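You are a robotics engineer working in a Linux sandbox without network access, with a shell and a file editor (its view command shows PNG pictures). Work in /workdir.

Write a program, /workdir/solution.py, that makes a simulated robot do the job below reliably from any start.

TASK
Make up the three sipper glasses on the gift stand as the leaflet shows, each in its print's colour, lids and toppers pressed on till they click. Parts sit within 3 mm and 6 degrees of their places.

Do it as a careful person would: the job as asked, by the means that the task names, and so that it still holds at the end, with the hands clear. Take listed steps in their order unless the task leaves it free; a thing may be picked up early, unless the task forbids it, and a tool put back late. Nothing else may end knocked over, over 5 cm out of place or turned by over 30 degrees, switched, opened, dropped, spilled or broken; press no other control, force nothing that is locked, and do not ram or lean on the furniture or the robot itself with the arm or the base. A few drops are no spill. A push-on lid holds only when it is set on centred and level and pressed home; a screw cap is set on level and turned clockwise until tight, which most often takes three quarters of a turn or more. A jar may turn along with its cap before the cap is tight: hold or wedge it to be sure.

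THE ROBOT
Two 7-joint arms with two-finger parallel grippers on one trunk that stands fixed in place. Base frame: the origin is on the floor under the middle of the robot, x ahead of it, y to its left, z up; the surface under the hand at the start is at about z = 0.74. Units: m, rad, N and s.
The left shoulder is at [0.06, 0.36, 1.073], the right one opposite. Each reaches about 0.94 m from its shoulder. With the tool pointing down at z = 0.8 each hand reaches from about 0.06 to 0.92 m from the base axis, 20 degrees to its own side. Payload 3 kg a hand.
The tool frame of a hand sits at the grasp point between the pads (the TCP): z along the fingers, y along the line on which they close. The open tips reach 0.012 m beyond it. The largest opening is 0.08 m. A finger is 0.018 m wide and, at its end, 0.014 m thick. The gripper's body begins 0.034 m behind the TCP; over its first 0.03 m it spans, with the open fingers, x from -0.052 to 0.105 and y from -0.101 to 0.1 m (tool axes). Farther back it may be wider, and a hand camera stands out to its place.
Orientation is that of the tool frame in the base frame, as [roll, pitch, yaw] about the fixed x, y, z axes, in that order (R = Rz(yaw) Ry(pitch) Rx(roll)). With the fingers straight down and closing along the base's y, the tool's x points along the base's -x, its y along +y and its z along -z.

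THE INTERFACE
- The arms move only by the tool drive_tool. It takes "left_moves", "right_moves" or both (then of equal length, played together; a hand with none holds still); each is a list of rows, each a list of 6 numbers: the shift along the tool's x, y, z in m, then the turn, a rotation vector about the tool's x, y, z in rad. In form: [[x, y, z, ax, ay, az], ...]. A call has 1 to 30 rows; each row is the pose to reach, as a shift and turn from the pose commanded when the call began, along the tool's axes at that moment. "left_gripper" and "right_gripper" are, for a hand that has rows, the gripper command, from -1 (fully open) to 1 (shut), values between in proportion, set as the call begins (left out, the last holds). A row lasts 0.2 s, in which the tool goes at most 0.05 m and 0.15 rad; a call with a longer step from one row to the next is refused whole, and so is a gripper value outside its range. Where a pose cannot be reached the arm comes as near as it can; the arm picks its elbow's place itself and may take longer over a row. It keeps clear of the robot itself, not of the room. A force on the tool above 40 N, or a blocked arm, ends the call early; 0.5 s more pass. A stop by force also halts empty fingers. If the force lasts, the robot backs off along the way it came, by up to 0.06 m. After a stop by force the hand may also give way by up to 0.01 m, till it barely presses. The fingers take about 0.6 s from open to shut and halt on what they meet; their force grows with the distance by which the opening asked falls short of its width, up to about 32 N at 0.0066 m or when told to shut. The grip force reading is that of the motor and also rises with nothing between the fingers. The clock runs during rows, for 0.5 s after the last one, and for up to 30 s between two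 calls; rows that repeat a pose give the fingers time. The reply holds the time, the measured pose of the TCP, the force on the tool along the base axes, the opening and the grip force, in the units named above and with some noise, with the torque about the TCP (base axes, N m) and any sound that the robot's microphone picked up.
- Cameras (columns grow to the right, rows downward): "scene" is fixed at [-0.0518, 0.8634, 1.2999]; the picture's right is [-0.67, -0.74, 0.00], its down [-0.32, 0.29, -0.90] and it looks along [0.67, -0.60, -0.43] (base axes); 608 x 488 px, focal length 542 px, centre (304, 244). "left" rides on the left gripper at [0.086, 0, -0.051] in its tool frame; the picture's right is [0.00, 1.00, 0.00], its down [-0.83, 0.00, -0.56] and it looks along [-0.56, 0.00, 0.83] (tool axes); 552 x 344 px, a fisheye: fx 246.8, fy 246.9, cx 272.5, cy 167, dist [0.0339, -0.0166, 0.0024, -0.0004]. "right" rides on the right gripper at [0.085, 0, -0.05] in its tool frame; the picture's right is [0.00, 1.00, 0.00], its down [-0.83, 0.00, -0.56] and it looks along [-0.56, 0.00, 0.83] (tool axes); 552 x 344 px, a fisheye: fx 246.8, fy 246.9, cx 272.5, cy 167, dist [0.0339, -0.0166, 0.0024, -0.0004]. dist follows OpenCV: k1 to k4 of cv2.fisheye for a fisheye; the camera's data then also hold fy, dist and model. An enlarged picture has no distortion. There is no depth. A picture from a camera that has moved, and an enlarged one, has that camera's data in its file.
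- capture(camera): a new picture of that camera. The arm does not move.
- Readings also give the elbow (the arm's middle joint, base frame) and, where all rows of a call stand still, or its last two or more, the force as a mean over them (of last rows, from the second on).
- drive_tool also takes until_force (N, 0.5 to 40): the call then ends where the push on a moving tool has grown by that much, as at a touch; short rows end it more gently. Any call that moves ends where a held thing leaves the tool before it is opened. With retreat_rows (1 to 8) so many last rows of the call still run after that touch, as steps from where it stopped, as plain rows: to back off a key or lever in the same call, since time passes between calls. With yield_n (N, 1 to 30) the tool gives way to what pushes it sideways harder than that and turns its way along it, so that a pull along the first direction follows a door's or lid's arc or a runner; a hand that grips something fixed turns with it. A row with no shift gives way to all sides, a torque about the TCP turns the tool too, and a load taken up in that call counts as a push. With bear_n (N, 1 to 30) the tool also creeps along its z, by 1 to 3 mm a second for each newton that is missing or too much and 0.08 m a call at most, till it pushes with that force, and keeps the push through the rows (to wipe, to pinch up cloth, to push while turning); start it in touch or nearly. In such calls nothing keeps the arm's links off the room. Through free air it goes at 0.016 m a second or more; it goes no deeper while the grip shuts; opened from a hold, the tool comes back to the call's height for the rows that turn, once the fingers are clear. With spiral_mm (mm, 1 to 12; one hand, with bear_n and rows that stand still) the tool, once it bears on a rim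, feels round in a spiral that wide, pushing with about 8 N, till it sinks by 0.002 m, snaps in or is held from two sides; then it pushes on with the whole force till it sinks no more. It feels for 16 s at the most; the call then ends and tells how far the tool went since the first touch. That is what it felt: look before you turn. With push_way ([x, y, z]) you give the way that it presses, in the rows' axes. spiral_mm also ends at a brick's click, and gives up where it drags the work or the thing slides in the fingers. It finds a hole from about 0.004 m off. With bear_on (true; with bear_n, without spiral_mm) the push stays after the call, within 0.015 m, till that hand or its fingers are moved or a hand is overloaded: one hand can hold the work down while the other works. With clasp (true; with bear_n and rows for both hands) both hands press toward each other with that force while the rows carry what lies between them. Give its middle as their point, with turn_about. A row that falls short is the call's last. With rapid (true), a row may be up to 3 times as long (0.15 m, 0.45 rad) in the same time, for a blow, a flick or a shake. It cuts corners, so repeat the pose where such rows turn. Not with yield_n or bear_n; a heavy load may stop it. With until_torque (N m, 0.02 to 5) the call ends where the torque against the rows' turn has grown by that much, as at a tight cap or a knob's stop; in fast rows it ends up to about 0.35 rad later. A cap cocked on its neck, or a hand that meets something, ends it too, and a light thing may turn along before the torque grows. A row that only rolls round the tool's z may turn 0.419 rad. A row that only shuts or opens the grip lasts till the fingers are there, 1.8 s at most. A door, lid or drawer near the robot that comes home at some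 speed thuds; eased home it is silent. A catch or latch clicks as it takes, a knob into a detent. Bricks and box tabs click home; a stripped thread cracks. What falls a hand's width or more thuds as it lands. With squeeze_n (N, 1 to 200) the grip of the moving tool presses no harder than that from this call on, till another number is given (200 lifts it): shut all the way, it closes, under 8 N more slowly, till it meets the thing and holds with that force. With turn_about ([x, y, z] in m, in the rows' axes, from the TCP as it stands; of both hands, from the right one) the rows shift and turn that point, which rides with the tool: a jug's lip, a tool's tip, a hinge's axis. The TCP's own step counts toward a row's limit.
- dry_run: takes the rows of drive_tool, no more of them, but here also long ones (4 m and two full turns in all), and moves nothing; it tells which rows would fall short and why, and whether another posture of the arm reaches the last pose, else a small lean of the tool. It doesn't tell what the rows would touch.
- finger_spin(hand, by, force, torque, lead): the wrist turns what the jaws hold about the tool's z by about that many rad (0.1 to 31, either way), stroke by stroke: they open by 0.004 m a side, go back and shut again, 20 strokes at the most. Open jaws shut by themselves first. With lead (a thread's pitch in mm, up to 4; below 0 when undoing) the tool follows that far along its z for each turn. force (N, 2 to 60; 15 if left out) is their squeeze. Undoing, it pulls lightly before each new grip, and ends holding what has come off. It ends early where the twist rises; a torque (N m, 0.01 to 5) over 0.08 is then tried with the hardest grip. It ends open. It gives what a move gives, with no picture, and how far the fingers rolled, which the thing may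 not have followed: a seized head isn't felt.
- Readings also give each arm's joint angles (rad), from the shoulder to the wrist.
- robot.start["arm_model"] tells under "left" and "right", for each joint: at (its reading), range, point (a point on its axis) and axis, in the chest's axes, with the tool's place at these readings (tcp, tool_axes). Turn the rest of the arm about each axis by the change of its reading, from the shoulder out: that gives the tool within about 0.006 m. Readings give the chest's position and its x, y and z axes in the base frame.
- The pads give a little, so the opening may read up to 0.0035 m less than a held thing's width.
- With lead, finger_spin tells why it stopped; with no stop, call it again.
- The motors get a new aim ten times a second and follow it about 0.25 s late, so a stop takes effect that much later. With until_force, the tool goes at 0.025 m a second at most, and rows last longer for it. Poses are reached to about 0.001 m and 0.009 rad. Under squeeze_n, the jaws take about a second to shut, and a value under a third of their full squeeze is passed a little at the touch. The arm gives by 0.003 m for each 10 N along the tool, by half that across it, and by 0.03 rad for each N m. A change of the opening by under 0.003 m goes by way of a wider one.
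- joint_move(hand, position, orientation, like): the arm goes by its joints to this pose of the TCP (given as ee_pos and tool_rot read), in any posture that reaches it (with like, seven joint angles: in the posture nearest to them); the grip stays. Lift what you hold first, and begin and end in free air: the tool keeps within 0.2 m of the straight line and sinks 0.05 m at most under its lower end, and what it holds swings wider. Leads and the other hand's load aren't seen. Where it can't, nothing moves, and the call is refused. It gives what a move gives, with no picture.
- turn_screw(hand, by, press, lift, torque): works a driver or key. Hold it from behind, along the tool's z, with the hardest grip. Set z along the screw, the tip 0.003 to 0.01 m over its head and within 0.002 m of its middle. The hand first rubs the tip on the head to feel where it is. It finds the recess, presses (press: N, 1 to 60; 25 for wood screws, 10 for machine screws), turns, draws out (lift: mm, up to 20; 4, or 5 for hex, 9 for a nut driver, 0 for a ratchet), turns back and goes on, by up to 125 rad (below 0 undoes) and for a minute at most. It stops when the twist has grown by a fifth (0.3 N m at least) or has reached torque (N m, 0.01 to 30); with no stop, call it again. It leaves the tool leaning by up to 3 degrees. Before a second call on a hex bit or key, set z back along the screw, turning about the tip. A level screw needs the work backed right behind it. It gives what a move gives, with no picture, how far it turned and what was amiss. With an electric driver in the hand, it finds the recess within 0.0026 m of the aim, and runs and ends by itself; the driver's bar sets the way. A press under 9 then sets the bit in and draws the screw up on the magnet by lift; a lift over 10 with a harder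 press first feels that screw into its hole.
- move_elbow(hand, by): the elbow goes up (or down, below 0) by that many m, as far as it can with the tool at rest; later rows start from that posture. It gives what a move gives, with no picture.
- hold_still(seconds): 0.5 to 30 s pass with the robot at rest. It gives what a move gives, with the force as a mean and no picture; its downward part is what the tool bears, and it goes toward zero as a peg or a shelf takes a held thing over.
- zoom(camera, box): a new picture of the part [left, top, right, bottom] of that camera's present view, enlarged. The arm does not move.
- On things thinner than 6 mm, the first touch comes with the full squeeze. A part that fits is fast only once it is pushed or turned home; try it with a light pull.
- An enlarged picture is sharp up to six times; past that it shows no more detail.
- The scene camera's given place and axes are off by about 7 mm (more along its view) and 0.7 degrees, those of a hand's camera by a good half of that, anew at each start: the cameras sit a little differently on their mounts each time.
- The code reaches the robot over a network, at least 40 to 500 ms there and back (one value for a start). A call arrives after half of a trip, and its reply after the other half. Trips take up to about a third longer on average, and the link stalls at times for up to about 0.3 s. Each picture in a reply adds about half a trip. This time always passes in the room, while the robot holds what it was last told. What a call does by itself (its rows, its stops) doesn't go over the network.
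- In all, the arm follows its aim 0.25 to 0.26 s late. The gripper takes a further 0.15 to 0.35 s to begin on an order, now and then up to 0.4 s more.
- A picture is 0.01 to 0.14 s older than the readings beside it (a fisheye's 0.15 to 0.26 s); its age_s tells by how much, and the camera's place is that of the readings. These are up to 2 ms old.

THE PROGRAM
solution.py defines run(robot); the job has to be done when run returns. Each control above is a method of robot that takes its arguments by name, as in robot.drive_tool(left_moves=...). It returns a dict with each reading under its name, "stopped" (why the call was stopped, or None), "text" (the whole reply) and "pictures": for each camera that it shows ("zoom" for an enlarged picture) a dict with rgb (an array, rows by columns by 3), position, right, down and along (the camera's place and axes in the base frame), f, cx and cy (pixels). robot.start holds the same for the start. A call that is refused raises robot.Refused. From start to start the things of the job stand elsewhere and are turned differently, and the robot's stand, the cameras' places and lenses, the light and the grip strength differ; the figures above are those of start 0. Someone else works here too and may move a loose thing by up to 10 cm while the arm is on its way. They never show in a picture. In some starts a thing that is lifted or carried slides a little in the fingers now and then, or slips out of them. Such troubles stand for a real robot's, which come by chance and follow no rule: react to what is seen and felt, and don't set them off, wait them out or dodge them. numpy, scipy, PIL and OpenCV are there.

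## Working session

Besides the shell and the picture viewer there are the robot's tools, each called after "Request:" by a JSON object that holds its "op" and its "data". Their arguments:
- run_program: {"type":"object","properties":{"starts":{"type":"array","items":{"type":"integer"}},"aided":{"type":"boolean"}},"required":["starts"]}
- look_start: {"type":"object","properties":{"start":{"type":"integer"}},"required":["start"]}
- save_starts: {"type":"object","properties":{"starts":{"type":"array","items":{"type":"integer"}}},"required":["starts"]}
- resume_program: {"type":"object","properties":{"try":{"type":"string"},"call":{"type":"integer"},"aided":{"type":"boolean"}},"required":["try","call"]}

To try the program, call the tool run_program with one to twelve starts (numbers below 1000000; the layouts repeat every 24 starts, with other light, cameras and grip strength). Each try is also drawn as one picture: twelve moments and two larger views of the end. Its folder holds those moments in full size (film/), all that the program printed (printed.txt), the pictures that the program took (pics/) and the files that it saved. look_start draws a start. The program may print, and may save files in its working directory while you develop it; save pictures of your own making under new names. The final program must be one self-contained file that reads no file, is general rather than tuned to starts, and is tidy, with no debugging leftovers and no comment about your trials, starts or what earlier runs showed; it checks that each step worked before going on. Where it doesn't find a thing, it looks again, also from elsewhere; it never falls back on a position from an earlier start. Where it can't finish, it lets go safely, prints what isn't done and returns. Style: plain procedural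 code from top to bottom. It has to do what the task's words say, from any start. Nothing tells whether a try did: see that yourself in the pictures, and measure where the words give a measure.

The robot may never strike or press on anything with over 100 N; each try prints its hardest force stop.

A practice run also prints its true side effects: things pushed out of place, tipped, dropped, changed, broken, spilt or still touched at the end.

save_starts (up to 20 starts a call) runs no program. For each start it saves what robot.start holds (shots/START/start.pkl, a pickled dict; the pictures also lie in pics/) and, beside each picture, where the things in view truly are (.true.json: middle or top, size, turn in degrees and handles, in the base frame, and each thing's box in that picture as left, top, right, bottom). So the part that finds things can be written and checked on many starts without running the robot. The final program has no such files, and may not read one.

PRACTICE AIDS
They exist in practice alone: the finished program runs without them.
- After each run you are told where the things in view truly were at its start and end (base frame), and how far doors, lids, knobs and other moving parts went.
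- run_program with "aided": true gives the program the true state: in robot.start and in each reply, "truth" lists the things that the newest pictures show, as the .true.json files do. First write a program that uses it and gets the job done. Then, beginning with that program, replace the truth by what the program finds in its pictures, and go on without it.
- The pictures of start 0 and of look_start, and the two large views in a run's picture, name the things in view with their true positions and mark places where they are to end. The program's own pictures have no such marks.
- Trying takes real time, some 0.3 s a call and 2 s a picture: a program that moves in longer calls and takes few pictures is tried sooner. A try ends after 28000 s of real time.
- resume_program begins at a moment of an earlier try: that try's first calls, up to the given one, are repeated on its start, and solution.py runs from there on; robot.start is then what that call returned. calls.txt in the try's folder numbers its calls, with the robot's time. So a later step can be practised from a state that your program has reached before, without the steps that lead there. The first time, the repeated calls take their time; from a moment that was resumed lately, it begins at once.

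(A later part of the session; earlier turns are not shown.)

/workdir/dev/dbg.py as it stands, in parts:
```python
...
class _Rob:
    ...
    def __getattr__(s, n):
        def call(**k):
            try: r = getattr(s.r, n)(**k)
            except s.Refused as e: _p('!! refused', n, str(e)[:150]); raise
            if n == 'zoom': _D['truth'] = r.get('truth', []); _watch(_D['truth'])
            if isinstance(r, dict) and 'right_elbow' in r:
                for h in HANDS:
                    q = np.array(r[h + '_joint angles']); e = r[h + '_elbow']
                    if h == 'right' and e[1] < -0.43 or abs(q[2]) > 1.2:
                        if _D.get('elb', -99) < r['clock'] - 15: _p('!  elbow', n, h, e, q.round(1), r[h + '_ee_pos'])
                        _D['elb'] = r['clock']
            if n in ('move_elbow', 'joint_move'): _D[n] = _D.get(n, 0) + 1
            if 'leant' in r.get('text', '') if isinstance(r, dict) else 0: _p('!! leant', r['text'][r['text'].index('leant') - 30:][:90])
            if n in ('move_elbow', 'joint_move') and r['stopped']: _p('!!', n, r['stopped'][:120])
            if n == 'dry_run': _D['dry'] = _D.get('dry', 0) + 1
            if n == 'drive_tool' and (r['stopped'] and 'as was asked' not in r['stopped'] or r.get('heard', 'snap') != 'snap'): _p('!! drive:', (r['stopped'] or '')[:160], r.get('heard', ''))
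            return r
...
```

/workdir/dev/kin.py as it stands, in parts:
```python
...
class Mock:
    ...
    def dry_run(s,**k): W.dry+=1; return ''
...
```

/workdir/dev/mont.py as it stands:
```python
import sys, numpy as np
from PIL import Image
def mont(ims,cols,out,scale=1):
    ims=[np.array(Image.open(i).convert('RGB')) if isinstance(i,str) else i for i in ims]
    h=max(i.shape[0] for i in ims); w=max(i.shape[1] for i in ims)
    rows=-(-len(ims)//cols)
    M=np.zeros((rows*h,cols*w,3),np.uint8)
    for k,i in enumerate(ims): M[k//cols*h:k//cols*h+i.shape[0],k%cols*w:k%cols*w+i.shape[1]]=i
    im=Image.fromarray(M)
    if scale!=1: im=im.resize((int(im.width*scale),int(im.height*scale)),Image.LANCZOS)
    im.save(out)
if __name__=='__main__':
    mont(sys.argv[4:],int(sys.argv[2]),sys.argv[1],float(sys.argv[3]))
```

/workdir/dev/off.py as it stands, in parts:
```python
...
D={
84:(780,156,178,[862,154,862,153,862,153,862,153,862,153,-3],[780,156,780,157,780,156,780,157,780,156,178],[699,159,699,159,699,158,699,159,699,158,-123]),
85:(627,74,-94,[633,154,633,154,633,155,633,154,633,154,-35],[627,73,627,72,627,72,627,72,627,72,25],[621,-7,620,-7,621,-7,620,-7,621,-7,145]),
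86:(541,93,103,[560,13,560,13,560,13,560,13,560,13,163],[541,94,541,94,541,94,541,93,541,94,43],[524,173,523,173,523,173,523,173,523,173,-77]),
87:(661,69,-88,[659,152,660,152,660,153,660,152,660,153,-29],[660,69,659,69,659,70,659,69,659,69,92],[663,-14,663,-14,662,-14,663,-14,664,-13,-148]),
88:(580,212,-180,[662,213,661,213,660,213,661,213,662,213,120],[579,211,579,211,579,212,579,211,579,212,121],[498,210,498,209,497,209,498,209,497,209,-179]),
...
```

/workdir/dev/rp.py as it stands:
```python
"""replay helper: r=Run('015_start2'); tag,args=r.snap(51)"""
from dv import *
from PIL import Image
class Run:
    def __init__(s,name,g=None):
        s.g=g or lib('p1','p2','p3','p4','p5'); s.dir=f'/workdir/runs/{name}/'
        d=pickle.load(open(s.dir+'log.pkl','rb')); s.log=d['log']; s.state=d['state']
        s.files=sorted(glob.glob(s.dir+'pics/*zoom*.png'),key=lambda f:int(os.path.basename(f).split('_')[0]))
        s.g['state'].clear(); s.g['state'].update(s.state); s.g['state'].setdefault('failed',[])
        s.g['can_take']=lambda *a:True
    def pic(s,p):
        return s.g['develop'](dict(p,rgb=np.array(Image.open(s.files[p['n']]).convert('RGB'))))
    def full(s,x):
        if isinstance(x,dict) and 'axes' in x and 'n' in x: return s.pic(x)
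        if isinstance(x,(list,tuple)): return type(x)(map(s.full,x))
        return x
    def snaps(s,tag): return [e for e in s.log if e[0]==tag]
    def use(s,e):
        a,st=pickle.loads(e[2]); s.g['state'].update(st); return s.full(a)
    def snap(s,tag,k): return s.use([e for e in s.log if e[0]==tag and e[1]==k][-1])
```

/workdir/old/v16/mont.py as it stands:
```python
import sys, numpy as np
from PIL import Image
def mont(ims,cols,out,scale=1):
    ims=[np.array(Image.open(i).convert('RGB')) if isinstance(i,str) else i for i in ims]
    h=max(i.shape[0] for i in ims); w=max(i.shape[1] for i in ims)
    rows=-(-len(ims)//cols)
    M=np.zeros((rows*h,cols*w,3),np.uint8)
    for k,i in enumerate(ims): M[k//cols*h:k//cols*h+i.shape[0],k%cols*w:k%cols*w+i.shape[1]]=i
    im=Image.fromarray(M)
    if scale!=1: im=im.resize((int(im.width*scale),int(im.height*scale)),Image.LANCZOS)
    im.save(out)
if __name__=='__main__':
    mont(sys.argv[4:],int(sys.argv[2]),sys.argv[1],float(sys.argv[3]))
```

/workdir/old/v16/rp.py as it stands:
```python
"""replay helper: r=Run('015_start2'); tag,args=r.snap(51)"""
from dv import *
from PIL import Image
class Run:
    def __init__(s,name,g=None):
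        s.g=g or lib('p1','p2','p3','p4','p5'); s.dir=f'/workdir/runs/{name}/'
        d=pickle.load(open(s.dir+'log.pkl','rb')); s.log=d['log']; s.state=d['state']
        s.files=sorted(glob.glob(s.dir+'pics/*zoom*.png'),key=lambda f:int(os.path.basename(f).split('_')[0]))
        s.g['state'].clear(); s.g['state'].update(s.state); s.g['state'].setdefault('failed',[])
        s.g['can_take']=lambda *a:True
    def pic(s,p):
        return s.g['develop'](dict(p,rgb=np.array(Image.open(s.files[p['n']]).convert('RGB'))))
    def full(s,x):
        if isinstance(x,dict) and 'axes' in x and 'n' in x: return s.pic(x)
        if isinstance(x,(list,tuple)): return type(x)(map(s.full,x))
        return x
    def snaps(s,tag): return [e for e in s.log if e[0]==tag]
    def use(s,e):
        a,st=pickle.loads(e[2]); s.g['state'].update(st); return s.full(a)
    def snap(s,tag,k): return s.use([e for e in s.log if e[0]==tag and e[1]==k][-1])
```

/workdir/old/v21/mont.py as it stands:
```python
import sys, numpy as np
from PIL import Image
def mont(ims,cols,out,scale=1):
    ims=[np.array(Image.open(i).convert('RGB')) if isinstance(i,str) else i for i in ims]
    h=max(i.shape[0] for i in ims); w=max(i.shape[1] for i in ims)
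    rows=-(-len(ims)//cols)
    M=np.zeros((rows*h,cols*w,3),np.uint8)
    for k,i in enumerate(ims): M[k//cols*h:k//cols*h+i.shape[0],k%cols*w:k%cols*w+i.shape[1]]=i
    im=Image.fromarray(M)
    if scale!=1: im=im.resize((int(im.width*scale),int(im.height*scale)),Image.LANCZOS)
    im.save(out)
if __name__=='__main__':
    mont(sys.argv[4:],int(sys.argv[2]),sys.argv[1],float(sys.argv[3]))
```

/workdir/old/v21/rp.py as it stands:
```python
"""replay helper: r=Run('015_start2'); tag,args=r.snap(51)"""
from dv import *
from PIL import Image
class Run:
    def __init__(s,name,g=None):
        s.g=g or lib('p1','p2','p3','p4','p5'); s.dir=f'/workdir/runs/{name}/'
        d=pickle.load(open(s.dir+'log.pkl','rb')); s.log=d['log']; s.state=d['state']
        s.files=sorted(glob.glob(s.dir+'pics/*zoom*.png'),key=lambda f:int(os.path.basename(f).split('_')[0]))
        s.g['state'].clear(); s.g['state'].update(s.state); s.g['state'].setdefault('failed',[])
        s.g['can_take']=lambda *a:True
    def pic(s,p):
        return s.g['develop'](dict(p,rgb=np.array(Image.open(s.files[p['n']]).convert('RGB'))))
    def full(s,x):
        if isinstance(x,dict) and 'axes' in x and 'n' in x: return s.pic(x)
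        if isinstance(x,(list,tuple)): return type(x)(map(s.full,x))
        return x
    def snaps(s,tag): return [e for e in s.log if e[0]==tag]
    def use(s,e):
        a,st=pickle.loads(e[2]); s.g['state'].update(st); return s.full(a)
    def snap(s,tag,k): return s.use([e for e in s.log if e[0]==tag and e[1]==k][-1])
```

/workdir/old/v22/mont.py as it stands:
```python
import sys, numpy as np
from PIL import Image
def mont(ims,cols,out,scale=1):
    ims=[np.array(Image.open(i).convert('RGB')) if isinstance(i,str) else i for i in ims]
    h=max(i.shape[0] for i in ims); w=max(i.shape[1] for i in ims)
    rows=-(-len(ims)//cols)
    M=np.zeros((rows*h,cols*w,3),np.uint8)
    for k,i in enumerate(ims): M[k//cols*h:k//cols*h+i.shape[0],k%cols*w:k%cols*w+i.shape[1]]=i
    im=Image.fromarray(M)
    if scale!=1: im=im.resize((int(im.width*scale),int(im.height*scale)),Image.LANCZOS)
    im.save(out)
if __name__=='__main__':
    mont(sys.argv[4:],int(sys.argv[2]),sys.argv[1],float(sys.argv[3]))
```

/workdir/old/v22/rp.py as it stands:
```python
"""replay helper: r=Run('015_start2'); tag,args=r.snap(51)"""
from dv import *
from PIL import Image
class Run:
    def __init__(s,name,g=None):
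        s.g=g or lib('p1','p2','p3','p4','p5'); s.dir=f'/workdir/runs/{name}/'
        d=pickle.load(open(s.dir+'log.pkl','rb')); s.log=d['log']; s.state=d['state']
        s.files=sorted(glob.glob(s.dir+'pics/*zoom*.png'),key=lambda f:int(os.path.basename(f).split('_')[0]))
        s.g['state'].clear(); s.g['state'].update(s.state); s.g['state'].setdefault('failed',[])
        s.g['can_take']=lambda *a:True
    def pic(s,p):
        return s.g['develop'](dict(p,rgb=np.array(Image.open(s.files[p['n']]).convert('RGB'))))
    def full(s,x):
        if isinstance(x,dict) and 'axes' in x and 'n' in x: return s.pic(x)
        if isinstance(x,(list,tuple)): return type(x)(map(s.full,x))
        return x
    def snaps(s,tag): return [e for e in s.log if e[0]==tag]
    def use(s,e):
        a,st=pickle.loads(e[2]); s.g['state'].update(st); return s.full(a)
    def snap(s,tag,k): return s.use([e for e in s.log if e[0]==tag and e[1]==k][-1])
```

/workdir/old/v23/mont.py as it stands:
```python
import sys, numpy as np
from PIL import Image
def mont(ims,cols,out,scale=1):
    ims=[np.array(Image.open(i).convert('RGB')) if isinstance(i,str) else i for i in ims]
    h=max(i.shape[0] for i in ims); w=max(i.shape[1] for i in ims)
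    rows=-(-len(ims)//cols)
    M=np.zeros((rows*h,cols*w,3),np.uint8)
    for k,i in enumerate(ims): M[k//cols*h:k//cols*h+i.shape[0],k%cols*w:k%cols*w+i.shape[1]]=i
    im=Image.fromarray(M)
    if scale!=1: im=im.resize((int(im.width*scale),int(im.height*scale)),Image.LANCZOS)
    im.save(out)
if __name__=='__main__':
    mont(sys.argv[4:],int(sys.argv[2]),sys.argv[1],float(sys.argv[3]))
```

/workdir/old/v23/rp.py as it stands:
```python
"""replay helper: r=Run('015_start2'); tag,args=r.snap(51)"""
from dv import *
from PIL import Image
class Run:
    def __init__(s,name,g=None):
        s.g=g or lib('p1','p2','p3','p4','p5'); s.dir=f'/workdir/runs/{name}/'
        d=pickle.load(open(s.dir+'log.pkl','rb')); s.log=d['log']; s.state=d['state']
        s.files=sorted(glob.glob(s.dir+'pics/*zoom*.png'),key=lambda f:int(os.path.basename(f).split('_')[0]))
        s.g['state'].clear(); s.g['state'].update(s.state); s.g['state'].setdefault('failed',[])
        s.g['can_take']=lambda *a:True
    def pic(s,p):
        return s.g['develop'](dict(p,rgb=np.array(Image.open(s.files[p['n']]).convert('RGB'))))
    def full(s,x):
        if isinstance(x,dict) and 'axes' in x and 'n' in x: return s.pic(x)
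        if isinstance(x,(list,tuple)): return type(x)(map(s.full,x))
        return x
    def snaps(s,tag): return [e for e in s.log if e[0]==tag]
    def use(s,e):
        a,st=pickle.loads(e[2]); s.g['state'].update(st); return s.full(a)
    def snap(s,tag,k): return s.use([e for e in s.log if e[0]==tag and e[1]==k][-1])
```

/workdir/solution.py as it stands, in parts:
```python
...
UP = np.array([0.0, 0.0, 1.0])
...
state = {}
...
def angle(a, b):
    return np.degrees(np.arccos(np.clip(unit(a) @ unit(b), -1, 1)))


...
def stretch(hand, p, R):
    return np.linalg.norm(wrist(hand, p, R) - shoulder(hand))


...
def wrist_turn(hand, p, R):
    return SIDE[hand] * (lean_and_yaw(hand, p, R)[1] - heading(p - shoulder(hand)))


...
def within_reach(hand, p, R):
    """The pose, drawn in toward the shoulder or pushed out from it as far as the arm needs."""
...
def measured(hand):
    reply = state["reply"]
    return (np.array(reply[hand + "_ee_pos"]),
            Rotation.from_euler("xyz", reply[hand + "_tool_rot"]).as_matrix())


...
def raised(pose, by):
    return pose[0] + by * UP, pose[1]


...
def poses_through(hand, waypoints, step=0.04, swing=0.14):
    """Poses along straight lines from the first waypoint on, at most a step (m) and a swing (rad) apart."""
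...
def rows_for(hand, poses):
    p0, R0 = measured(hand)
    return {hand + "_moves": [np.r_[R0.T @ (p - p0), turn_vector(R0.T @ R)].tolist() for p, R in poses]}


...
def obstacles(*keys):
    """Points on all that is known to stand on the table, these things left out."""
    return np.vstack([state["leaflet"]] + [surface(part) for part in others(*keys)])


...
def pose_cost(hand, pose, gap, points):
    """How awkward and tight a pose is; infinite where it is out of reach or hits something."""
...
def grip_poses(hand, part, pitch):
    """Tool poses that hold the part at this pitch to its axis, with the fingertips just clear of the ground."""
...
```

```bash
cd /workdir
cat > dev/off_more.py <<'E'
D.update({
96:(609,185,-92,[613,267,613,268,613,268,613,268,613,268,-33],[609,184,609,184,609,185,609,184,609,185,29],[607,102,607,102,607,101,607,102,607,101,89]),
97:(705,212,-94,[710,294,709,293,709,294,709,293,709,293,145],[706,212,705,212,705,211,705,212,705,211,27],[700,131,700,131,699,131,700,131,699,131,-34]),
98:(716,192,-5,[634,200,634,201,635,201,634,201,635,201,112],[716,192,717,193,716,193,717,193,716,193,55],[797,184,797,184,797,185,797,184,797,185,-5]),
99:(785,153,104,[806,73,806,73,806,73,806,73,806,73,-75],[784,153,785,152,785,152,785,152,785,152,45],[764,232,764,232,763,232,764,232,763,232,164]),
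100:(613,170,104,[633,91,633,91,632,91,633,91,632,91,164],[613,170,613,169,612,170,613,169,613,170,-16],[592,250,592,249,592,249,592,249,594,250,104]),
101:(400,213,83,[391,131,391,132,391,132,391,132,391,132,-37],[400,213,400,213,400,214,400,213,400,213,143],[410,294,411,293,410,293,411,293,410,293,82]),
102:(622,183,93,[626,102,626,103,625,102,626,103,625,103,-88],[623,183,623,184,623,184,623,184,623,184,-88],[618,265,618,265,617,265,618,265,617,265,92]),
103:(817,185,-98,[829,267,828,267,828,268,828,267,828,268,-39],[816,186,815,186,815,185,815,186,815,185,-158],[804,105,805,105,805,105,805,105,805,105,-158]),
104:(723,165,-63,[686,238,687,238,686,237,687,238,686,237,-123],[723,164,722,164,722,164,722,164,724,166,-3],[761,92,761,92,761,91,761,92,761,92,-123]),
105:(616,85,-90,[616,167,616,167,616,166,616,167,616,166,-30],[616,84,616,84,616,84,616,84,616,84,90],[616,2,616,2,615,2,616,2,615,3,31]),
106:(599,180,117,[637,108,637,108,637,108,637,108,637,108,-123],[599,180,599,181,599,180,599,181,599,180,-3],[561,253,561,253,560,253,561,253,560,253,57]),
107:(512,202,104,[531,121,530,120,530,121,530,120,530,120,104],[511,202,511,202,511,202,511,202,512,202,163],[493,282,494,281,494,281,494,281,494,281,103]),
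})
E
python3 dev/off.py $(seq 96 107); for s in $(seq 96 107); do echo "== $s $(cat runs/034_start$s/printed.txt)"; grep -E "TOP|!!" runs/034_start$s/log.txt | grep -v "PUSH" | cut -c1-150; done
```

```text
96 1.1 1.5 1.5 1.5 1.5 yaw -1 | 1.0 1.0 0.0 1.0 0.0 yaw +1 | 1.4 1.4 2.2 1.4 2.2 yaw +1
97 0.7 1.9 1.7 1.9 1.9 yaw -1 | 1.0 0.0 1.0 0.0 1.0 yaw +1 | 1.1 1.1 0.8 1.1 0.8 yaw +0
98 0.9 1.9 2.0 1.9 2.0 yaw -3 | 0.0 1.4 1.0 1.4 1.0 yaw +0 | 1.1 1.1 0.7 1.1 0.7 yaw +0
99 1.2 1.2 1.2 1.2 1.2 yaw +1 | 1.0 1.0 1.0 1.0 1.0 yaw +1 | 1.3 1.3 2.2 1.3 2.2 yaw +0
100 0.6 0.6 1.0 0.6 1.0 yaw +0 | 0.0 1.0 1.0 1.0 0.0 yaw +0 | 1.2 1.3 1.3 1.3 0.9 yaw +0
101 1.2 1.1 1.1 1.1 1.1 yaw +0 | 0.0 0.0 1.0 0.0 0.0 yaw +0 | 0.4 1.7 1.4 1.7 1.4 yaw -1
102 0.9 1.9 1.6 1.9 2.3 yaw -1 | 1.0 1.4 1.4 1.4 1.4 yaw -1 | 0.3 0.3 0.7 0.3 0.7 yaw -1
103 1.0 0.9 1.8 0.9 1.8 yaw -1 | 1.4 2.2 2.0 2.2 2.0 yaw +0 | 2.0 1.3 1.3 1.3 1.3 yaw +0
104 0.2 1.2 1.1 1.2 1.1 yaw +0 | 1.0 1.4 1.4 1.4 1.4 yaw +0 | 0.8 0.8 1.2 0.8 0.8 yaw +0
105 0.0 0.0 1.0 0.0 1.0 yaw +0 | 1.0 1.0 1.0 1.0 1.0 yaw +0 | 1.0 1.0 1.4 1.0 1.0 yaw +1
106 1.3 1.3 1.3 1.3 1.3 yaw +0 | 0.0 1.0 0.0 1.0 0.0 yaw +0 | 0.8 0.8 1.8 0.8 1.8 yaw +0
107 1.7 3.1 2.3 3.1 3.1 yaw +0 | 1.0 1.0 1.0 1.0 0.0 yaw -1 | 0.9 1.9 1.9 1.9 1.9 yaw -1
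rms boot glass straw lid topper, topper-lid [1.   1.34 1.4  1.34 1.42 1.  ] max [2.  3.1 2.3 3.1 3.1 2.8]
== 96 
1035  669 !! pick failed ('lid', 'purple') left -11/0 > -5/0 ('glass', 'purple') gap 0.0642 F 0.0 off [-0.7 -1.2 15.2] held [ 0.5  0.  22.7]
1107  709 !! stock [ 0.398  1.088 -0.51   0.682] missing [] s-:68 lpu:67/12 lpi:65 lye:71 spu:65 spi:57 sye:56 tpu:56 tpi:41/70 tye:53
1583 1120 !  TOP purple left [  0.3   1.  132.4] 1.0 tilt 0.5 sc 57/71 d093
1644 1167 !! grip pin topper sc56 tilt12.6 at [0.549 0.429 0.789] shift [ 1.  -0.5 -0.4] turn 13.9 d095
1716 1233 !  TOP pink left [ -1.2  -1.7 132.5] 2.1 tilt 1.0 sc 53/61 d102
1743 1261 !  TOP pink left [ -2.1  -2.5 132.3] 3.3 tilt 2.6 sc 55/68 d103
1768 1286 !  TOP pink left [ -0.4  -0.3 132.4] 0.5 tilt 0.4 sc 50/62 d104
1833 1344 !  TOP yellow right [  0.6  -1.7 133. ] 1.8 tilt 0.4 sc 56/72 d110
== 97 
 434  212 !! examine left None  d004
 434  212 !! no job ('topper', 'purple')
 496  250 !! stock [ 0.49   1.18  -0.51   0.682] missing [] gpi:79 gpu:78 gye:78 s-:79 lpu:69 lpi:68 lye:71 bpu:52/16 bpi:63 bye:63 spu:65 spi:54 sye:
1371  972 !  TOP purple left [ -1.8  -0.9 132.3] 2.0 tilt 0.3 sc 58/64 d072
1493 1076 !  TOP pink left [ -0.   -1.1 132.5] 1.1 tilt 0.4 sc 54/66 d081
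1551 1128 !  TOP yellow left [ -0.5   0.9 132.6] 1.0 tilt 0.3 sc 58/71 d087
== 98 
 219  123 !! no view
 239  139 !! no view
 239  139 !! no view
 239  139 !! mount right False [-0.4 -3.5  5.2] [-0.35  0.25  0.31] n 5 res [0.1 0.6 0.9] pur lid sc52 tilt3.3 at [ 0.733 -0.345  0.748] [ 0.73 -0.35 
1273  941 !! grip pur topper sc34 tilt3.6 at [0.616 0.251 0.912] shift [-0.1  1.9 -0.6] turn 3.6 d064
1307  966 !  TOP purple right [  0.9   1.7 132.3] 1.9 tilt 0.6 sc 60/77 d068
1436 1075 !  TOP pink left [  2.    0.5 132.2] 2.1 tilt 0.7 sc 56/73 d077
1463 1101 !  TOP pink left [  0.5   0.9 132.5] 1.0 tilt 0.6 sc 58/77 d078
1534 1167 !  TOP yellow left [ -1.1  -0.8 132.6] 1.3 tilt 0.6 sc 55/66 d084
1559 1193 !  TOP yellow left [ -0.8   0.7 132.7] 1.0 tilt 0.5 sc 56/68 d085
== 99 
1289  934 !  TOP purple left [  0.8  -0.2 132.4] 0.9 tilt 0.2 sc 53/59 d075
1406 1032 !  TOP pink left [  0.1  -0.6 132.2] 0.6 tilt 0.2 sc 45/65 d084
1470 1088 !  TOP yellow left [ -0.6  -0.  132.6] 0.6 tilt 0.6 sc 51/56 d090
== 100 
 188  131 !! no view
1221  913 !  TOP purple left [ -0.4   0.9 132.4] 1.0 tilt 0.2 sc 55/71 d072
1296  974 !  TOP pink left [ -0.2  -0.5 132.2] 0.5 tilt 0.4 sc 56/69 d078
1370 1037 !  TOP yellow left [  1.    0.5 132.4] 1.1 tilt 2.5 sc 57/62 d084
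== 101 
 306  119 !! no view
 323  133 !! no view
 324  133 !! no view
 324  133 !! mount right False [ 0.  -0.1  1.4] [-0.21  0.04  0.01] n 2 res [0.  0.2 0.4] yel lid sc66 tilt15.1 at [ 0.472 -0.338  0.758] [ 0.47 -0.34
1418  989 !  TOP purple left [  0.8   1.  132.5] 1.2 tilt 0.2 sc 57/70 d075
1482 1044 !  TOP pink left [  0.1   0.9 132.3] 0.9 tilt 0.1 sc 55/68 d081
1634 1170 !  TOP yellow left [  0.5  -0.6 132.5] 0.8 tilt 0.5 sc 57/68 d090
== 102 
1425  973 !  TOP purple right [ -0.7   0.9 132.3] 1.1 tilt 0.5 sc 58/74 d082
1490 1032 !  TOP pink left [  0.8   0.8 132.4] 1.1 tilt 1.2 sc 38/55 d088
1600 1132 !  TOP yellow left [ -1.2  -0.6 132.7] 1.3 tilt 0.3 sc 41/52 d097
== 103 
 987  681 !! examine left None  d044
 987  681 !! no job ('lid', 'yellow')
1052  721 !! stock [ 0.49   1.18  -0.506  0.682] missing [] s-:66 lye:69 spu:69 spi:59 sye:60 tpu:59 tpi:57 tye:54
1408 1038 !  TOP purple left [  0.3   1.2 132.2] 1.2 tilt 0.3 sc 53/65 d067
1537 1148 !  TOP pink left [ -1.2  -0.3 132.4] 1.2 tilt 0.5 sc 48/61 d076
1650 1259 !  TOP yellow left [ -0.3   0.8 132.7] 0.9 tilt 0.4 sc 52/61 d085
== 104 
 709  287 !! no job ('boot', 'purple')
 789  346 !! stock [ 0.49   1.18  -0.51   0.682] missing [] gye:61 gpi:79 gpu:68 s-:62 lpu:58 lpi:61 lye:64 bpu:56 bpi:42/17 bye:47 spu:66 spi:53 sye:
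1056  374 !! no job ('boot', 'purple')
1125  439 !! stock [ 0.49   1.18  -0.51   0.682] missing [] gye:61 gpi:79 gpu:68 s-:61 lpu:60 lpi:61 lye:65 bpu:57 bpi:42/17 bye:43 spu:66 spi:51 sye:
1536  634 !! drive: stopped in row 8 (left hand): the held thing left the tool; the commanded pose is now the measured one 
1536  636 !! move failed left [0.734 0.115 0.797] [0.759 0.426 0.814] gap 0.0 
1536  636 !! put aside ('boot', 'pink') holds False
1611  677 !! stock [ 0.49   1.18  -0.51   0.682] missing [] gye:61 gpi:79 gpu:68 s-:58 lpu:59 lpi:61 lye:63 bpi:46 bye:41 spu:65 spi:52 sye:54 tpu:50 
2388 1356 !  TOP purple left [  2.2   0.8 132.4] 2.3 tilt 0.3 sc 55/65 d075
2418 1381 !  TOP purple left [  0.5  -0.4 132.3] 0.7 tilt 0.2 sc 54/65 d076
2513 1452 !  TOP pink right [  0.9   1.6 132.2] 1.9 tilt 2.3 sc 52/63 d082
2575 1511 !  TOP yellow left [  0.6  -0.  132.8] 0.6 tilt 0.6 sc 51/69 d088
== 105 
 745  536 !! examine left pur glass sc69 tilt90.0 at [0.469 0.043 0.766] moved 12.3 d022
1232  974 !! grip yel lid sc65 tilt3.1 at [ 0.666 -0.006  0.867] shift [ 0.1 -1.7 -0.4] turn 3.4 d053
1545 1258 !  TOP purple right [ -0.3  -0.9 132.4] 0.9 tilt 0.5 sc 61/72 d074
1613 1328 !  TOP pink right [ -0.4  -1.2 132.2] 1.2 tilt 0.8 sc 52/67 d080
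1681 1396 !  TOP yellow right [ -0.5  -0.5 132.5] 0.7 tilt 0.5 sc 55/70 d086
== 106 
1293  940 !! examine right pur topper sc62 tilt61.2 at [ 0.716 -0.261  0.75 ] moved 13.5 d064
1325  972 !! grip pur topper sc48 tilt22.8 at [ 0.629 -0.069  0.792] shift [-0.3  1.4 -2. ] turn 4.2 d065
1412 1046 !  TOP purple left [  0.5   0.6 132.5] 0.7 tilt 0.4 sc 58/74 d072
1483 1110 !  TOP pink left [  1.5   1.7 132.4] 2.3 tilt 0.4 sc 58/72 d078
1511 1138 !  TOP pink left [ -0.2   0.3 132. ] 0.4 tilt 0.5 sc 55/71 d079
1577 1204 !  TOP yellow right [ -1.1  -0.1 131.9] 1.1 tilt 0.4 sc 61/75 d085
== 107 
 199  124 !! no view
 821  531 !! grip pur lid sc71 tilt5.6 at [0.532 0.121 0.857] shift [-0.6 -0.1 -0. ] turn 5.7 d039
1238  864 !  TOP purple left [ -0.6  -1.4 132.5] 1.5 tilt 0.2 sc 56/68 d074
1311  920 !  TOP pink right [  0.1   0.  132.2] 0.1 tilt 0.2 sc 52/69 d080
1379  976 !  TOP yellow left [  1.2  -0.3 132.2] 1.2 tilt 0.5 sc 49/59 d086
```

```bash
cd /workdir && grep -n -A9 "TOP pink left \[ -1.2" runs/034_start96/log.txt | cut -c1-190; echo; grep -B7 -A3 "pick failed" runs/034_start96/log.txt | cut -c1-190; echo; grep -n -E "PICK|no job|picked|examine|set down" runs/034_start104/log.txt | sed -n 4,26p | cut -c1-170; echo; grep -A3 "TOP yellow" runs/034_start98/log.txt | cut -c1-170; python3 dev/mont.py /tmp/a.png 1 0.8 runs/034_start96/d102_top.jpg runs/034_start96/d103_top.jpg runs/034_start96/d104_top.jpg
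```

```text
185:1716 1233 !  TOP pink left [ -1.2  -1.7 132.5] 2.1 tilt 1.0 sc 53/61 d102
186-1725 1246   picked ('topper', 'pink') left -13/1 > -13/0 ('straw', 'pink') gap 0.026 F 29.0 off [-0.8 -0.4 -0.1] held [-0.5  0.   4.8]
187-1743 1261 !  TOP pink left [ -2.1  -2.5 132.3] 3.3 tilt 2.6 sc 55/68 d103
188-1752 1273   picked ('topper', 'pink') left -14/-2 > -13/0 ('straw', 'pink') gap 0.026 F 28.9 off [-1.1 -1.1  0.9] held [-0.3  0.   6.6]
189-1768 1286 !  TOP pink left [ -0.4  -0.3 132.4] 0.5 tilt 0.4 sc 50/62 d104
190-1772 1292 PICK ('topper', 'yellow') 
191-1785 1304   examine right yel topper sc57 tilt0.4 at [ 0.514 -0.185  0.758] moved 0.6 d105
192-1793 1315   picked ('topper', 'yellow') right -29/0 > 11/0 ('straw', 'yellow') gap 0.0258 F 29.1 off [ 0.  -0.8 -0.2] held [-0.6  0.   4.9]
193-1802 1321   grip yel topper sc38 tilt0.4 at [0.651 0.08  0.909] shift [ 0.3  0.4 -0.4] turn 0.4 d106
194-1802 1321   support yel straw sc54 tilt0.3 at [0.606 0.102 0.826] shift [ 0.1 -0.  -0.4] d107

 983  624 !! PUSH ('glass', 'yellow') False 0.0 [ 0.6  0.1 14.1] 
 991  627   grip yel glass sc80 tilt0.2 at [0.607 0.102 0.823] shift [ 0.2 -0.1  0.2] turn 0.1 d058
 991  627   support yel boot sc68 tilt0.2 at [0.606 0.102 0.763] shift [ 0.1 -0.  -0.2] d059
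1001  636   PUSH ('glass', 'yellow') True 1.0 [-0.1 -0.2  0.1] 
1006  640   sits True yel glass sc90 tilt0.4 at [0.606 0.102 0.798] off [-0.3 -0.   0.2]
1015  645 PICK ('lid', 'purple') 
1028  660   examine left pur lid sc82 tilt0.2 at [0.438 0.024 0.749] moved 1.0 d060
1035  669 !! pick failed ('lid', 'purple') left -11/0 > -5/0 ('glass', 'purple') gap 0.0642 F 0.0 off [-0.7 -1.2 15.2] held [ 0.5  0.  22.7]
1107  709 !! stock [ 0.398  1.088 -0.51   0.682] missing [] s-:68 lpu:67/12 lpi:65 lye:71 spu:65 spi:57 sye:56 tpu:56 tpi:41/70 tye:53
1123  737 PICK ('lid', 'purple') 
1140  750   examine left pur lid sc86 tilt0.4 at [0.447 0.053 0.749] moved 1.3 d061

14: 433  223 PICK ('topper', 'yellow') early
15: 470  238   examine left yel topper sc48 tilt0.6 at [0.851 0.052 0.749] moved 2.6 d004
16: 488  264   picked ('topper', 'yellow') left -158/20 > -70/19 rest0 gap 0.0262 F 23.3 off [0.3 0.  0.4] held [-1.2  0.   7.4]
19: 507  278 !  set down ('topper', 'yellow') True tilt 0 [ 0.2 -0.4  1.2]
20: 684  287 PICK ('boot', 'purple') 
21: 709  287 !! no job ('boot', 'purple')
23:1034  374 PICK ('boot', 'purple') 
24:1056  374 !! no job ('boot', 'purple')
26:1351  467 PICK ('boot', 'purple') 
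27:1398  507   examine left pur boot sc62 tilt0.2 at [0.94  0.415 0.752] moved 0.9 d007
28:1416  527   picked ('boot', 'purple') left -204/39 > 16/39 rest0 gap 0.0556 F 23.6 off [0.4 0.2 0.1] held [-4.3  0.  13.7]
31:1445  546 !  set down ('boot', 'purple') True tilt 0 [-0.5 -0.3  0.4]
32:1452  555 PICK ('boot', 'purple') 
33:1470  567   examine left pur boot sc42 tilt0.6 at [0.55  0.149 0.752] moved 1.1 d010
34:1480  581   picked ('boot', 'purple') left -16/0 > -24/0 ('stand', None) gap 0.0566 F 23.6 off [ 0.1 -1.8  0.4] held [ 1.1  0.  11.4]
41:1506  604 PICK ('boot', 'pink') 
42:1520  615   examine left pin boot sc51 tilt17.0 at [0.77  0.563 0.759] moved 0.9 d015
43:1534  634   picked ('boot', 'pink') left -106/-17 > -7/0 ('stand', None) gap 0.0551 F 23.2 off [ 1.1 -1.  -0.9] held [0.7 0.  9.8]
48:1630  711 PICK ('boot', 'pink') 
49:1642  723   examine left pin boot sc62 tilt0.2 at [0.768 0.526 0.76 ] moved 0.6 d016
50:1649  733   picked ('boot', 'pink') left -20/0 > -38/0 ('stand', None) gap 0.0568 F 22.7 off [ 0.1 -0.1 -1.9] held [0.1 0.  9.1]
57:1680  759 PICK ('boot', 'yellow') 
58:1693  771   examine left yel boot sc53 tilt0.1 at [0.747 0.391 0.761] moved 1.4 d021

1534 1167 !  TOP yellow left [ -1.1  -0.8 132.6] 1.3 tilt 0.6 sc 55/66 d084
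1541 1179   picked ('topper', 'yellow') left -13/0 > 8/0 ('straw', 'yellow') gap 0.0259 F 31.1 off [ 0.3 -0.4 -0.7] held [0.4 0.  4.3]
1559 1193 !  TOP yellow left [ -0.8   0.7 132.7] 1.0 tilt 0.5 sc 56/68 d085
1564 1200 !  END 15 pics 127 dry 99 elbow 1 jm 22 MB 342
```

View /tmp/a.png

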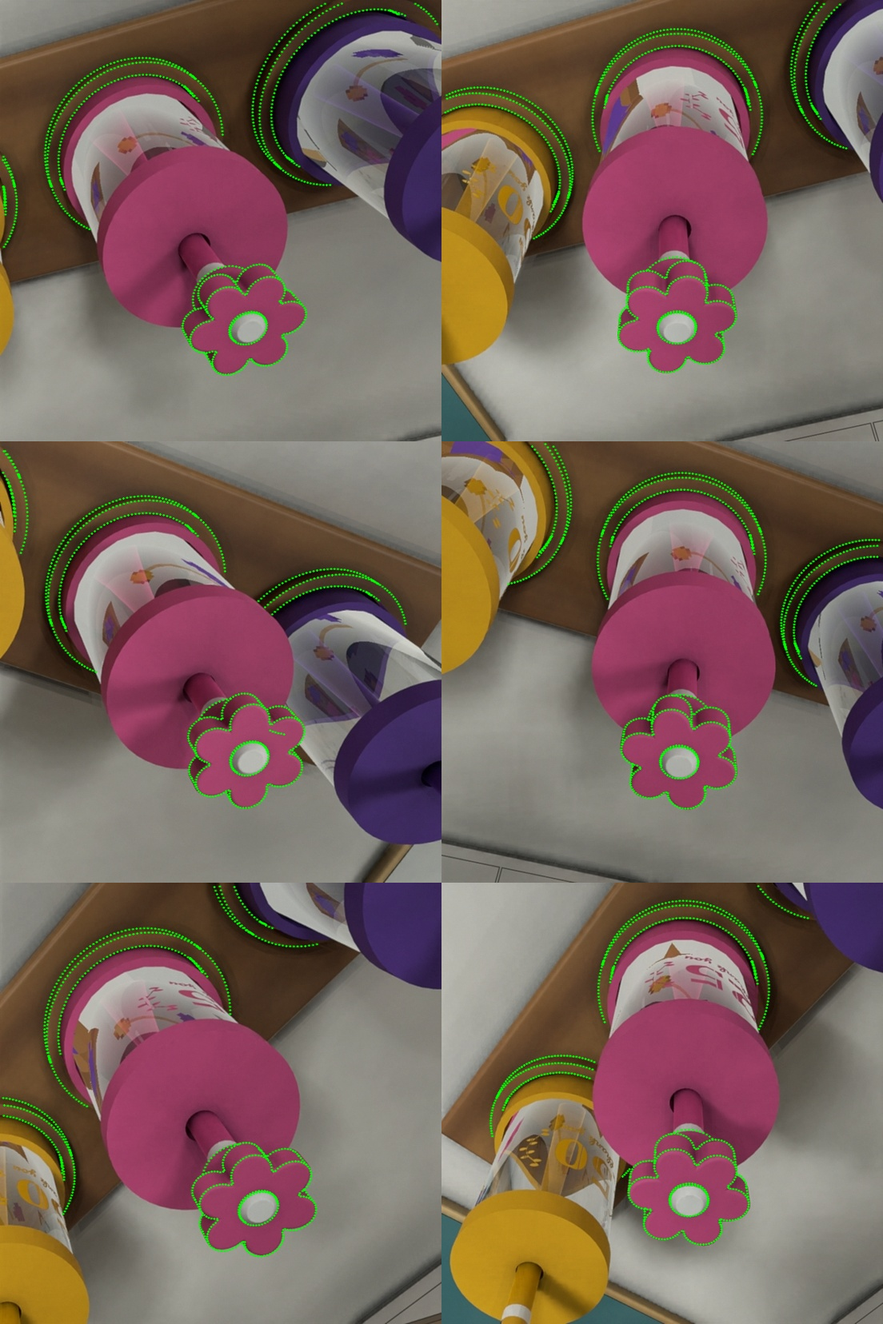

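```bash
cd /workdir && awk '$2>275 && $2<530' runs/034_start104/calls.txt | awk '{k=$4; if(k==p){n++} else {if(p) printf "%s x%d(%d) ", p,n,t; p=k;n=1;t=$2}} END{print p,n}' | sed 's/drive_tool/d/g; s/zoom/z/g' | cut -c1-1500; for r in 025_start56 028_start80; do echo $r; grep -E "'boot', 'purple'" runs/$r/log.txt | cut -c1-170; done
cat > /tmp/b.py <<'E'
from rp import *
r=Run('034_start104'); g=r.g; st=g['state']; key=('boot','purple')
g['state']['detours']=0
for e in r.snaps('pick'):
    a=r.use(e)
    if a[0]!=key: continue
    part=st['things'][key]; pts=g['obstacles'](key); t0=time.time()
    if part['p'][0]<.9: continue
    job=g['plan'](key,False,['left','right'])
    print(part['p'],round(g['tilt'](part),1),job and (job['hand'],round(g['stretch']('left',*job['pose']),4),round(np.degrees(g['wrist_turn']('left',*job['pose']))),round(g['angle'](job['pose'][1][:,2],-g['UP']))),round(time.time()-t0))
    opts=[(round(c+g['pose_cost']('left',P,.0684,pts),1),pitch,round(np.degrees(g['wrist_turn']('left',*P))),round(g['angle'](P[1][:,2],-g['UP'])),round(g['stretch']('left',*P),4),np.round(g['room']('left',P,.0684,pts),4).tolist()) for pitch in g['PITCHES'] for c,P in g['grip_poses']('left',part,pitch)]
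    print(sorted(o for o in opts if o[0]<1e9)[:14])
E
./py /tmp/b.py
```

```text
d x4(278) joint_move x1(287) dry_run x91(287) d x2(311) z x1(314) d x1(317) z x1(317) d x1(320) z x1(320) d x1(322) z x1(322) d x1(325) z x1(325) d x1(328) z x1(328) d x1(329) joint_move x1(331) d x2(334) z x1(338) d x1(340) z x1(341) d x1(343) z x1(343) d x1(346) z x1(346) d x1(372) joint_move x1(374) dry_run x120(374) d x2(404) z x1(408) d x1(410) z x1(410) d x1(413) z x1(413) d x1(415) z x1(416) d x1(418) z x1(418) d x1(421) z x1(421) d x1(422) joint_move x1(425) d x2(427) z x1(431) d x1(434) z x1(434) d x1(436) z x1(436) d x1(439) z x1(439) d x1(464) joint_move x1(467) dry_run x118(467) d x3(501) z x1(504) dry_run x1(504) d x2(506) z x1(508) dry_run x5(508) d x2(514) move_elbow x1(518) d x4(520) dry_run 2
025_start56
 654  264 PICK ('boot', 'purple') 
 769  303   picked ('boot', 'purple') left -202/39 > 18/39 rest0 gap 0.0552 off [ 0.3 -1.4  0.8] held [-6.4  0.  13. ]
 831  322 !  set down ('boot', 'purple') True tilt 0 [0.4 0.6 1.1]
 852  330 PICK ('boot', 'purple') 
 904  355   picked ('boot', 'purple') left -20/0 > -110/0 ('stand', None) gap 0.0563 off [0.1 0.6 0.4] held [-0.4  0.  11.3]
 970  370   PUSH ('boot', 'purple') True 0.0 [ 0.4 -0.6  0.4] 
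1338  514   picked ('glass', 'purple') left -14/0 > -22/0 ('boot', 'purple') gap 0.0493 off [ 0.2 -0.7 -0.2] held [ 0.4  0.  28.8]
028_start80
 500  270 PICK ('boot', 'purple') 
 546  309   picked ('boot', 'purple') left -203/39 > 18/40 rest0 gap 0.0547 F 38.3 off [-0.6  1.5  0.1] held [-3.9  0.  14. ]
 576  329 !  set down ('boot', 'purple') True tilt 0 [ 0.4 -0.3  1.3]
 584  337 PICK ('boot', 'purple') 
 609  363   picked ('boot', 'purple') left -13/0 > -25/0 ('stand', None) gap 0.0549 F 37.4 off [-1.   1.7  0.1] held [-1.8  0.  11.1]
 636  379   PUSH ('boot', 'purple') True 0.0 [-0.8  0.7  0.2] 
 799  523   picked ('glass', 'purple') left -17/0 > -11/0 ('boot', 'purple') gap 0.0497 F 38.5 off [-0.3  0.7 -0.2] held [-0.4  0.  28.8]
[0.9406 0.4144 0.7514] 2.8 ('left', np.float64(0.7122), -197, 37) 0
[(np.float64(3.4), 40, -197, 37, np.float64(0.7122), [0.03909999877214432, 0.021199999377131462]), (np.float64(5.9), 40, -197, 37, np.float64(0.7043), [0.04170000180602074, 0.025699999183416367]), (np.float64(6.1), 40, -187, 37, np.float64(0.7041), [0.03579999879002571, 0.011099999770522118]), (np.float64(105.4), 40, -187, 37, np.float64(0.7124), [0.035599999129772186, 0.00279999990016222])]
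[0.9405 0.4145 0.7515] 2.9 ('left', np.float64(0.7122), -199, 37) 0
[(np.float64(3.0), 40, -199, 37, np.float64(0.7122), [0.03999999910593033, 0.02419999986886978]), (np.float64(5.9), 40, -189, 37, np.float64(0.7041), [0.0364999994635582, 0.014000000432133675]), (np.float64(6.3), 40, -199, 37, np.float64(0.7044), [0.04320000112056732, 0.028300000354647636]), (np.float64(105.1), 40, -189, 37, np.float64(0.7124), [0.03590000048279762, 0.00559999980032444])]
[0.94   0.4143 0.7522] 3.3 ('left', np.float64(0.7123), -203, 37) 0
[(np.float64(3.9), 40, -203, 37, np.float64(0.7123), [0.0433, 0.0311]), (np.float64(4.1), 40, -193, 37, np.float64(0.7123), [0.03689999878406525, 0.014000000432133675]), (np.float64(5.3), 40, -193, 37, np.float64(0.7042), [0.03849999979138374, 0.02239999920129776]), (np.float64(6.6), 50, -203, 47, np.float64(0.7126), [0.0406000018119812, 0.00839999970048666]), (np.float64(7.7), 50, -203, 47, np.float64(0.7053), [0.04439999908208847, 0.0071000000461936]), (np.float64(106.3), 40, -184, 37, np.float64(0.7041), [0.0340999998152256, 0.005100000184029341])]
```

```bash
cd /workdir && grep -m3 -n -B1 "dry_run" <(awk '$2>280' runs/034_start104/calls.txt); cat > dev/mkexp2.py <<'E'
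"""mkexp2.py RUN TAG INDEX BODY: solution.py = p1..p5 + that snapshot's state + dev/BODY.py"""
from rp import *
import base64,zlib
r=Run(sys.argv[1]); a=r.use(r.snaps(sys.argv[2])[int(sys.argv[3])]); print(a); st=dict(r.g['state'],job=None,failed=[],detours=0)
for h in st['lens']: st['lens'][h]={k:(np.zeros(v.shape,np.uint8) if k=='rgb' else v) for k,v in st['lens'][h].items()}
src='\n\n'.join(open(f'dev/{p}.py').read().strip('\n')+'\n' for p in ('p1','p2','p3','p4','p5'))
src+='\nimport pickle,zlib,base64\n_S=pickle.loads(zlib.decompress(base64.b64decode(%r)))\n'%base64.b64encode(zlib.compress(pickle.dumps(st))).decode()
src+='''
np.set_printoptions(precision=4, suppress=True, linewidth=200)
def setup(machine):
    global robot
    robot=machine; state.update(_S); state['reply']=machine.start
'''
open('solution.py','w').write(src+open(f'dev/{sys.argv[4]}.py').read())
E
cat > dev/x_far.py <<'E'
def run(machine):
    setup(machine); key=('boot','purple'); part=state['things'][key]; pts=obstacles(key); hand='left'; shown=0; log=[]
    print(part['p'],state['reply']['chest position'] if 'chest position' in state['reply'] else list(state['reply'])[:30])
    for pitch in (30,35,40,45,50):
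        for c,P in grip_poses(hand,part,pitch):
            w=np.degrees(wrist_turn(hand,*P))
            if not(w<-160 or w>140) or stretch(hand,*P)>.73 : continue
            poses=poses_through(hand,[measured(hand),within_reach(hand,*raised(P,0.1)),P],0.2,0.6)
            t=robot.dry_run(**rows_for(hand,poses[:30])); t=t if isinstance(t,str) else t['text']; ok='left hand would fall short' not in t
            log.append((pitch,P,t))
            print(pitch,'w%d lean%d s%.4f cost %.1f'%(w,angle(P[1][:,2],-UP),stretch(hand,*P),c+pose_cost(hand,P,.0684,pts)),len(poses),'OK' if ok else t[t.index('fall short')+10:][:(420 if shown<2 else 110)]); shown+=not ok
    pickle.dump(log,open('data.pkl','wb'))
E
./py dev/mkexp2.py 034_start104 pick 1 x_far && python3 -m py_compile solution.py
```

```text
3-133 287.1 s joint_move
4:134 287.4 s dry_run
5:135 287.6 s dry_run
6:136 287.8 s dry_run
(('boot', 'purple'),)
```

Request:
{"op": "resume_program", "data": {"try": "034_start104", "call": 133}}

```text
start 104: the program ran to its end; ended at 294 s after 35 calls; force stops 0; side effects: none; picture: runs/035_start104/film.png
truly, at the start (base frame, m): gift stand middle [0.723, 0.165, 0.749], turned -63.0 degrees; purple glass boot middle [0.94, 0.415, 0.751], turned 149.0 degrees; sipper glass middle [0.67, 0.34, 0.783], turned -91.0 degrees; purple straw middle [0.786, -0.175, 0.815], turned 0.0 degrees; pink glass boot middle [0.77, 0.562, 0.758], turned 164.0 degrees; sipper glass middle [0.512, 0.59, 0.783], turned -32.0 degrees; pink straw middle [0.606, -0.175, 0.815], turned 0.0 degrees; yellow glass boot middle [0.747, 0.391, 0.76], turned 111.0 degrees; sipper glass middle [0.584, 0.414, 0.792], turned -156.0 degrees; yellow straw middle [0.696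, -0.175, 0.815], turned 0.0 degrees; purple sipper lid middle [0.713, -0.129, 0.758], turned 0.0 degrees; purple straw topper middle [0.586, 0.104, 0.749], turned -113.0 degrees; pink sipper lid middle [0.534, -0.048, 0.749], turned -5.0 degrees; pink straw topper middle [0.863, -0.065, 0.749], turned -20.0 degrees; yellow sipper lid middle [0.632, -0.255, 0.749], turned -58.0 degrees; yellow straw topper middle [0.851, 0.052, 0.749], turned -180.0 degrees
truly, at the end (base frame, m): gift stand middle [0.723, 0.165, 0.749], turned -63.0 degrees; purple glass boot middle [0.94, 0.415, 0.751], turned 149.0 degrees; sipper glass middle [0.67, 0.34, 0.783], turned -91.0 degrees; purple straw middle [0.786, -0.175, 0.815], turned 0.0 degrees; pink glass boot middle [0.77, 0.562, 0.758], turned 164.0 degrees; sipper glass middle [0.512, 0.59, 0.783], turned -32.0 degrees; pink straw middle [0.606, -0.175, 0.815], turned 0.0 degrees; yellow glass boot middle [0.747, 0.391, 0.76], turned 111.0 degrees; sipper glass middle [0.584, 0.414, 0.792], turned -156.0 degrees; yellow straw middle [0.696, -0.175, 0.815], turned 0.0 degrees; purple sipper lid middle [0.713, -0.129, 0.758], turned -1.0 degrees; purple straw topper middle [0.586, 0.104, 0.749], turned -113.0 degrees; pink sipper lid middle [0.534, -0.048, 0.749], turned -5.0 degrees; pink straw topper middle [0.863, -0.065, 0.749], turned -20.0 degrees; yellow sipper lid middle [0.632, -0.255, 0.749], turned -58.0 degrees; yellow straw topper middle [0.651, -0.05, 0.758], turned -105.0 degrees
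, 8 (row 7: the arm is stretched; short by 0.06 m and 2.915 rad; another posture of the arm reaches the
40 w-187 lean37 s0.7124 cost 105.4 8 : row 7, 8 (row 7: the arm is stretched; short by 0.069 m and 3.351 rad; another posture of the arm reaches th
40 w-177 lean37 s0.7125 cost inf 8 OK
40 w-177 lean37 s0.7041 cost inf 8 OK
40 w-167 lean37 s0.7041 cost inf 7 OK
40 w-167 lean37 s0.7123 cost inf 7 OK
45 w-207 lean42 s0.7054 cost inf 9 : row 8 (row 8: the arm is stretched; short by 0.054 m and 3.037 rad; another posture of the arm reaches the l
45 w-207 lean42 s0.7127 cost inf 9 : row 8 (row 8: the arm is stretched; short by 0.057 m and 3.176 rad; another posture of the arm reaches the l
45 w-197 lean42 s0.7048 cost 6.4 8 : row 7 (row 7: the arm is stretched; short by 0.062 m and 2.985 rad; another posture of the arm reaches the l
45 w-197 lean42 s0.7125 cost 4.9 8 : row 7, 8 (row 7: the arm is stretched; short by 0.067 m and 3.246 rad; another posture of the arm reaches th
45 w-187 lean42 s0.7122 cost 105.6 8 : row 7, 8 (row 7: the arm is stretched; short by 0.07 m and 3.386 rad; another posture of the arm reaches the
45 w-187 lean42 s0.7048 cost inf 8 : row 7, 8 (row 7: the arm is stretched; short by 0.064 m and 3.159 rad; another posture of the arm reaches th
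45 w-177 lean42 s0.7120 cost inf 8 OK
45 w-177 lean42 s0.7048 cost inf 8 OK
45 w-167 lean42 s0.7048 cost inf 8 OK
45 w-167 lean42 s0.7126 cost inf 8 OK
50 w-217 lean47 s0.7139 cost inf 9 OK
50 w-207 lean47 s0.7055 cost inf 9 : row 8 (row 8: the arm is stretched; short by 0.055 m and 3.054 rad; another posture of the arm reaches the l
50 w-206 lean47 s0.7127 cost inf 9 : row 8, 9 (row 8: the arm is stretched; short by 0.057 m and 3.194 rad; another posture of the arm reaches th
50 w-196 lean47 s0.7115 cost inf 9 : row 8 (row 8: the arm is stretched; short by 0.061 m and 3.368 rad; another posture of the arm reaches the l
50 w-197 lean47 s0.7051 cost inf 9 : row 8 (row 8: the arm is stretched; short by 0.058 m and 3.229 rad; another posture of the arm reaches the l
50 w-187 lean47 s0.7106 cost inf 8 : row 7, 8 (row 7: the arm is stretched; short by 0.068 m and 3.299 rad; another posture of the arm reaches th
50 w-187 lean47 s0.7051 cost inf 8 : row 7, 8 (row 7: the arm is stretched; short by 0.063 m and 3.054 rad; another posture of the arm reaches th
50 w-177 lean47 s0.7107 cost inf 8 OK
50 w-177 lean47 s0.7050 cost inf 8 OK
50 w-167 lean47 s0.7109 cost inf 8 OK
50 w-167 lean47 s0.7051 cost inf 8 OK
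```

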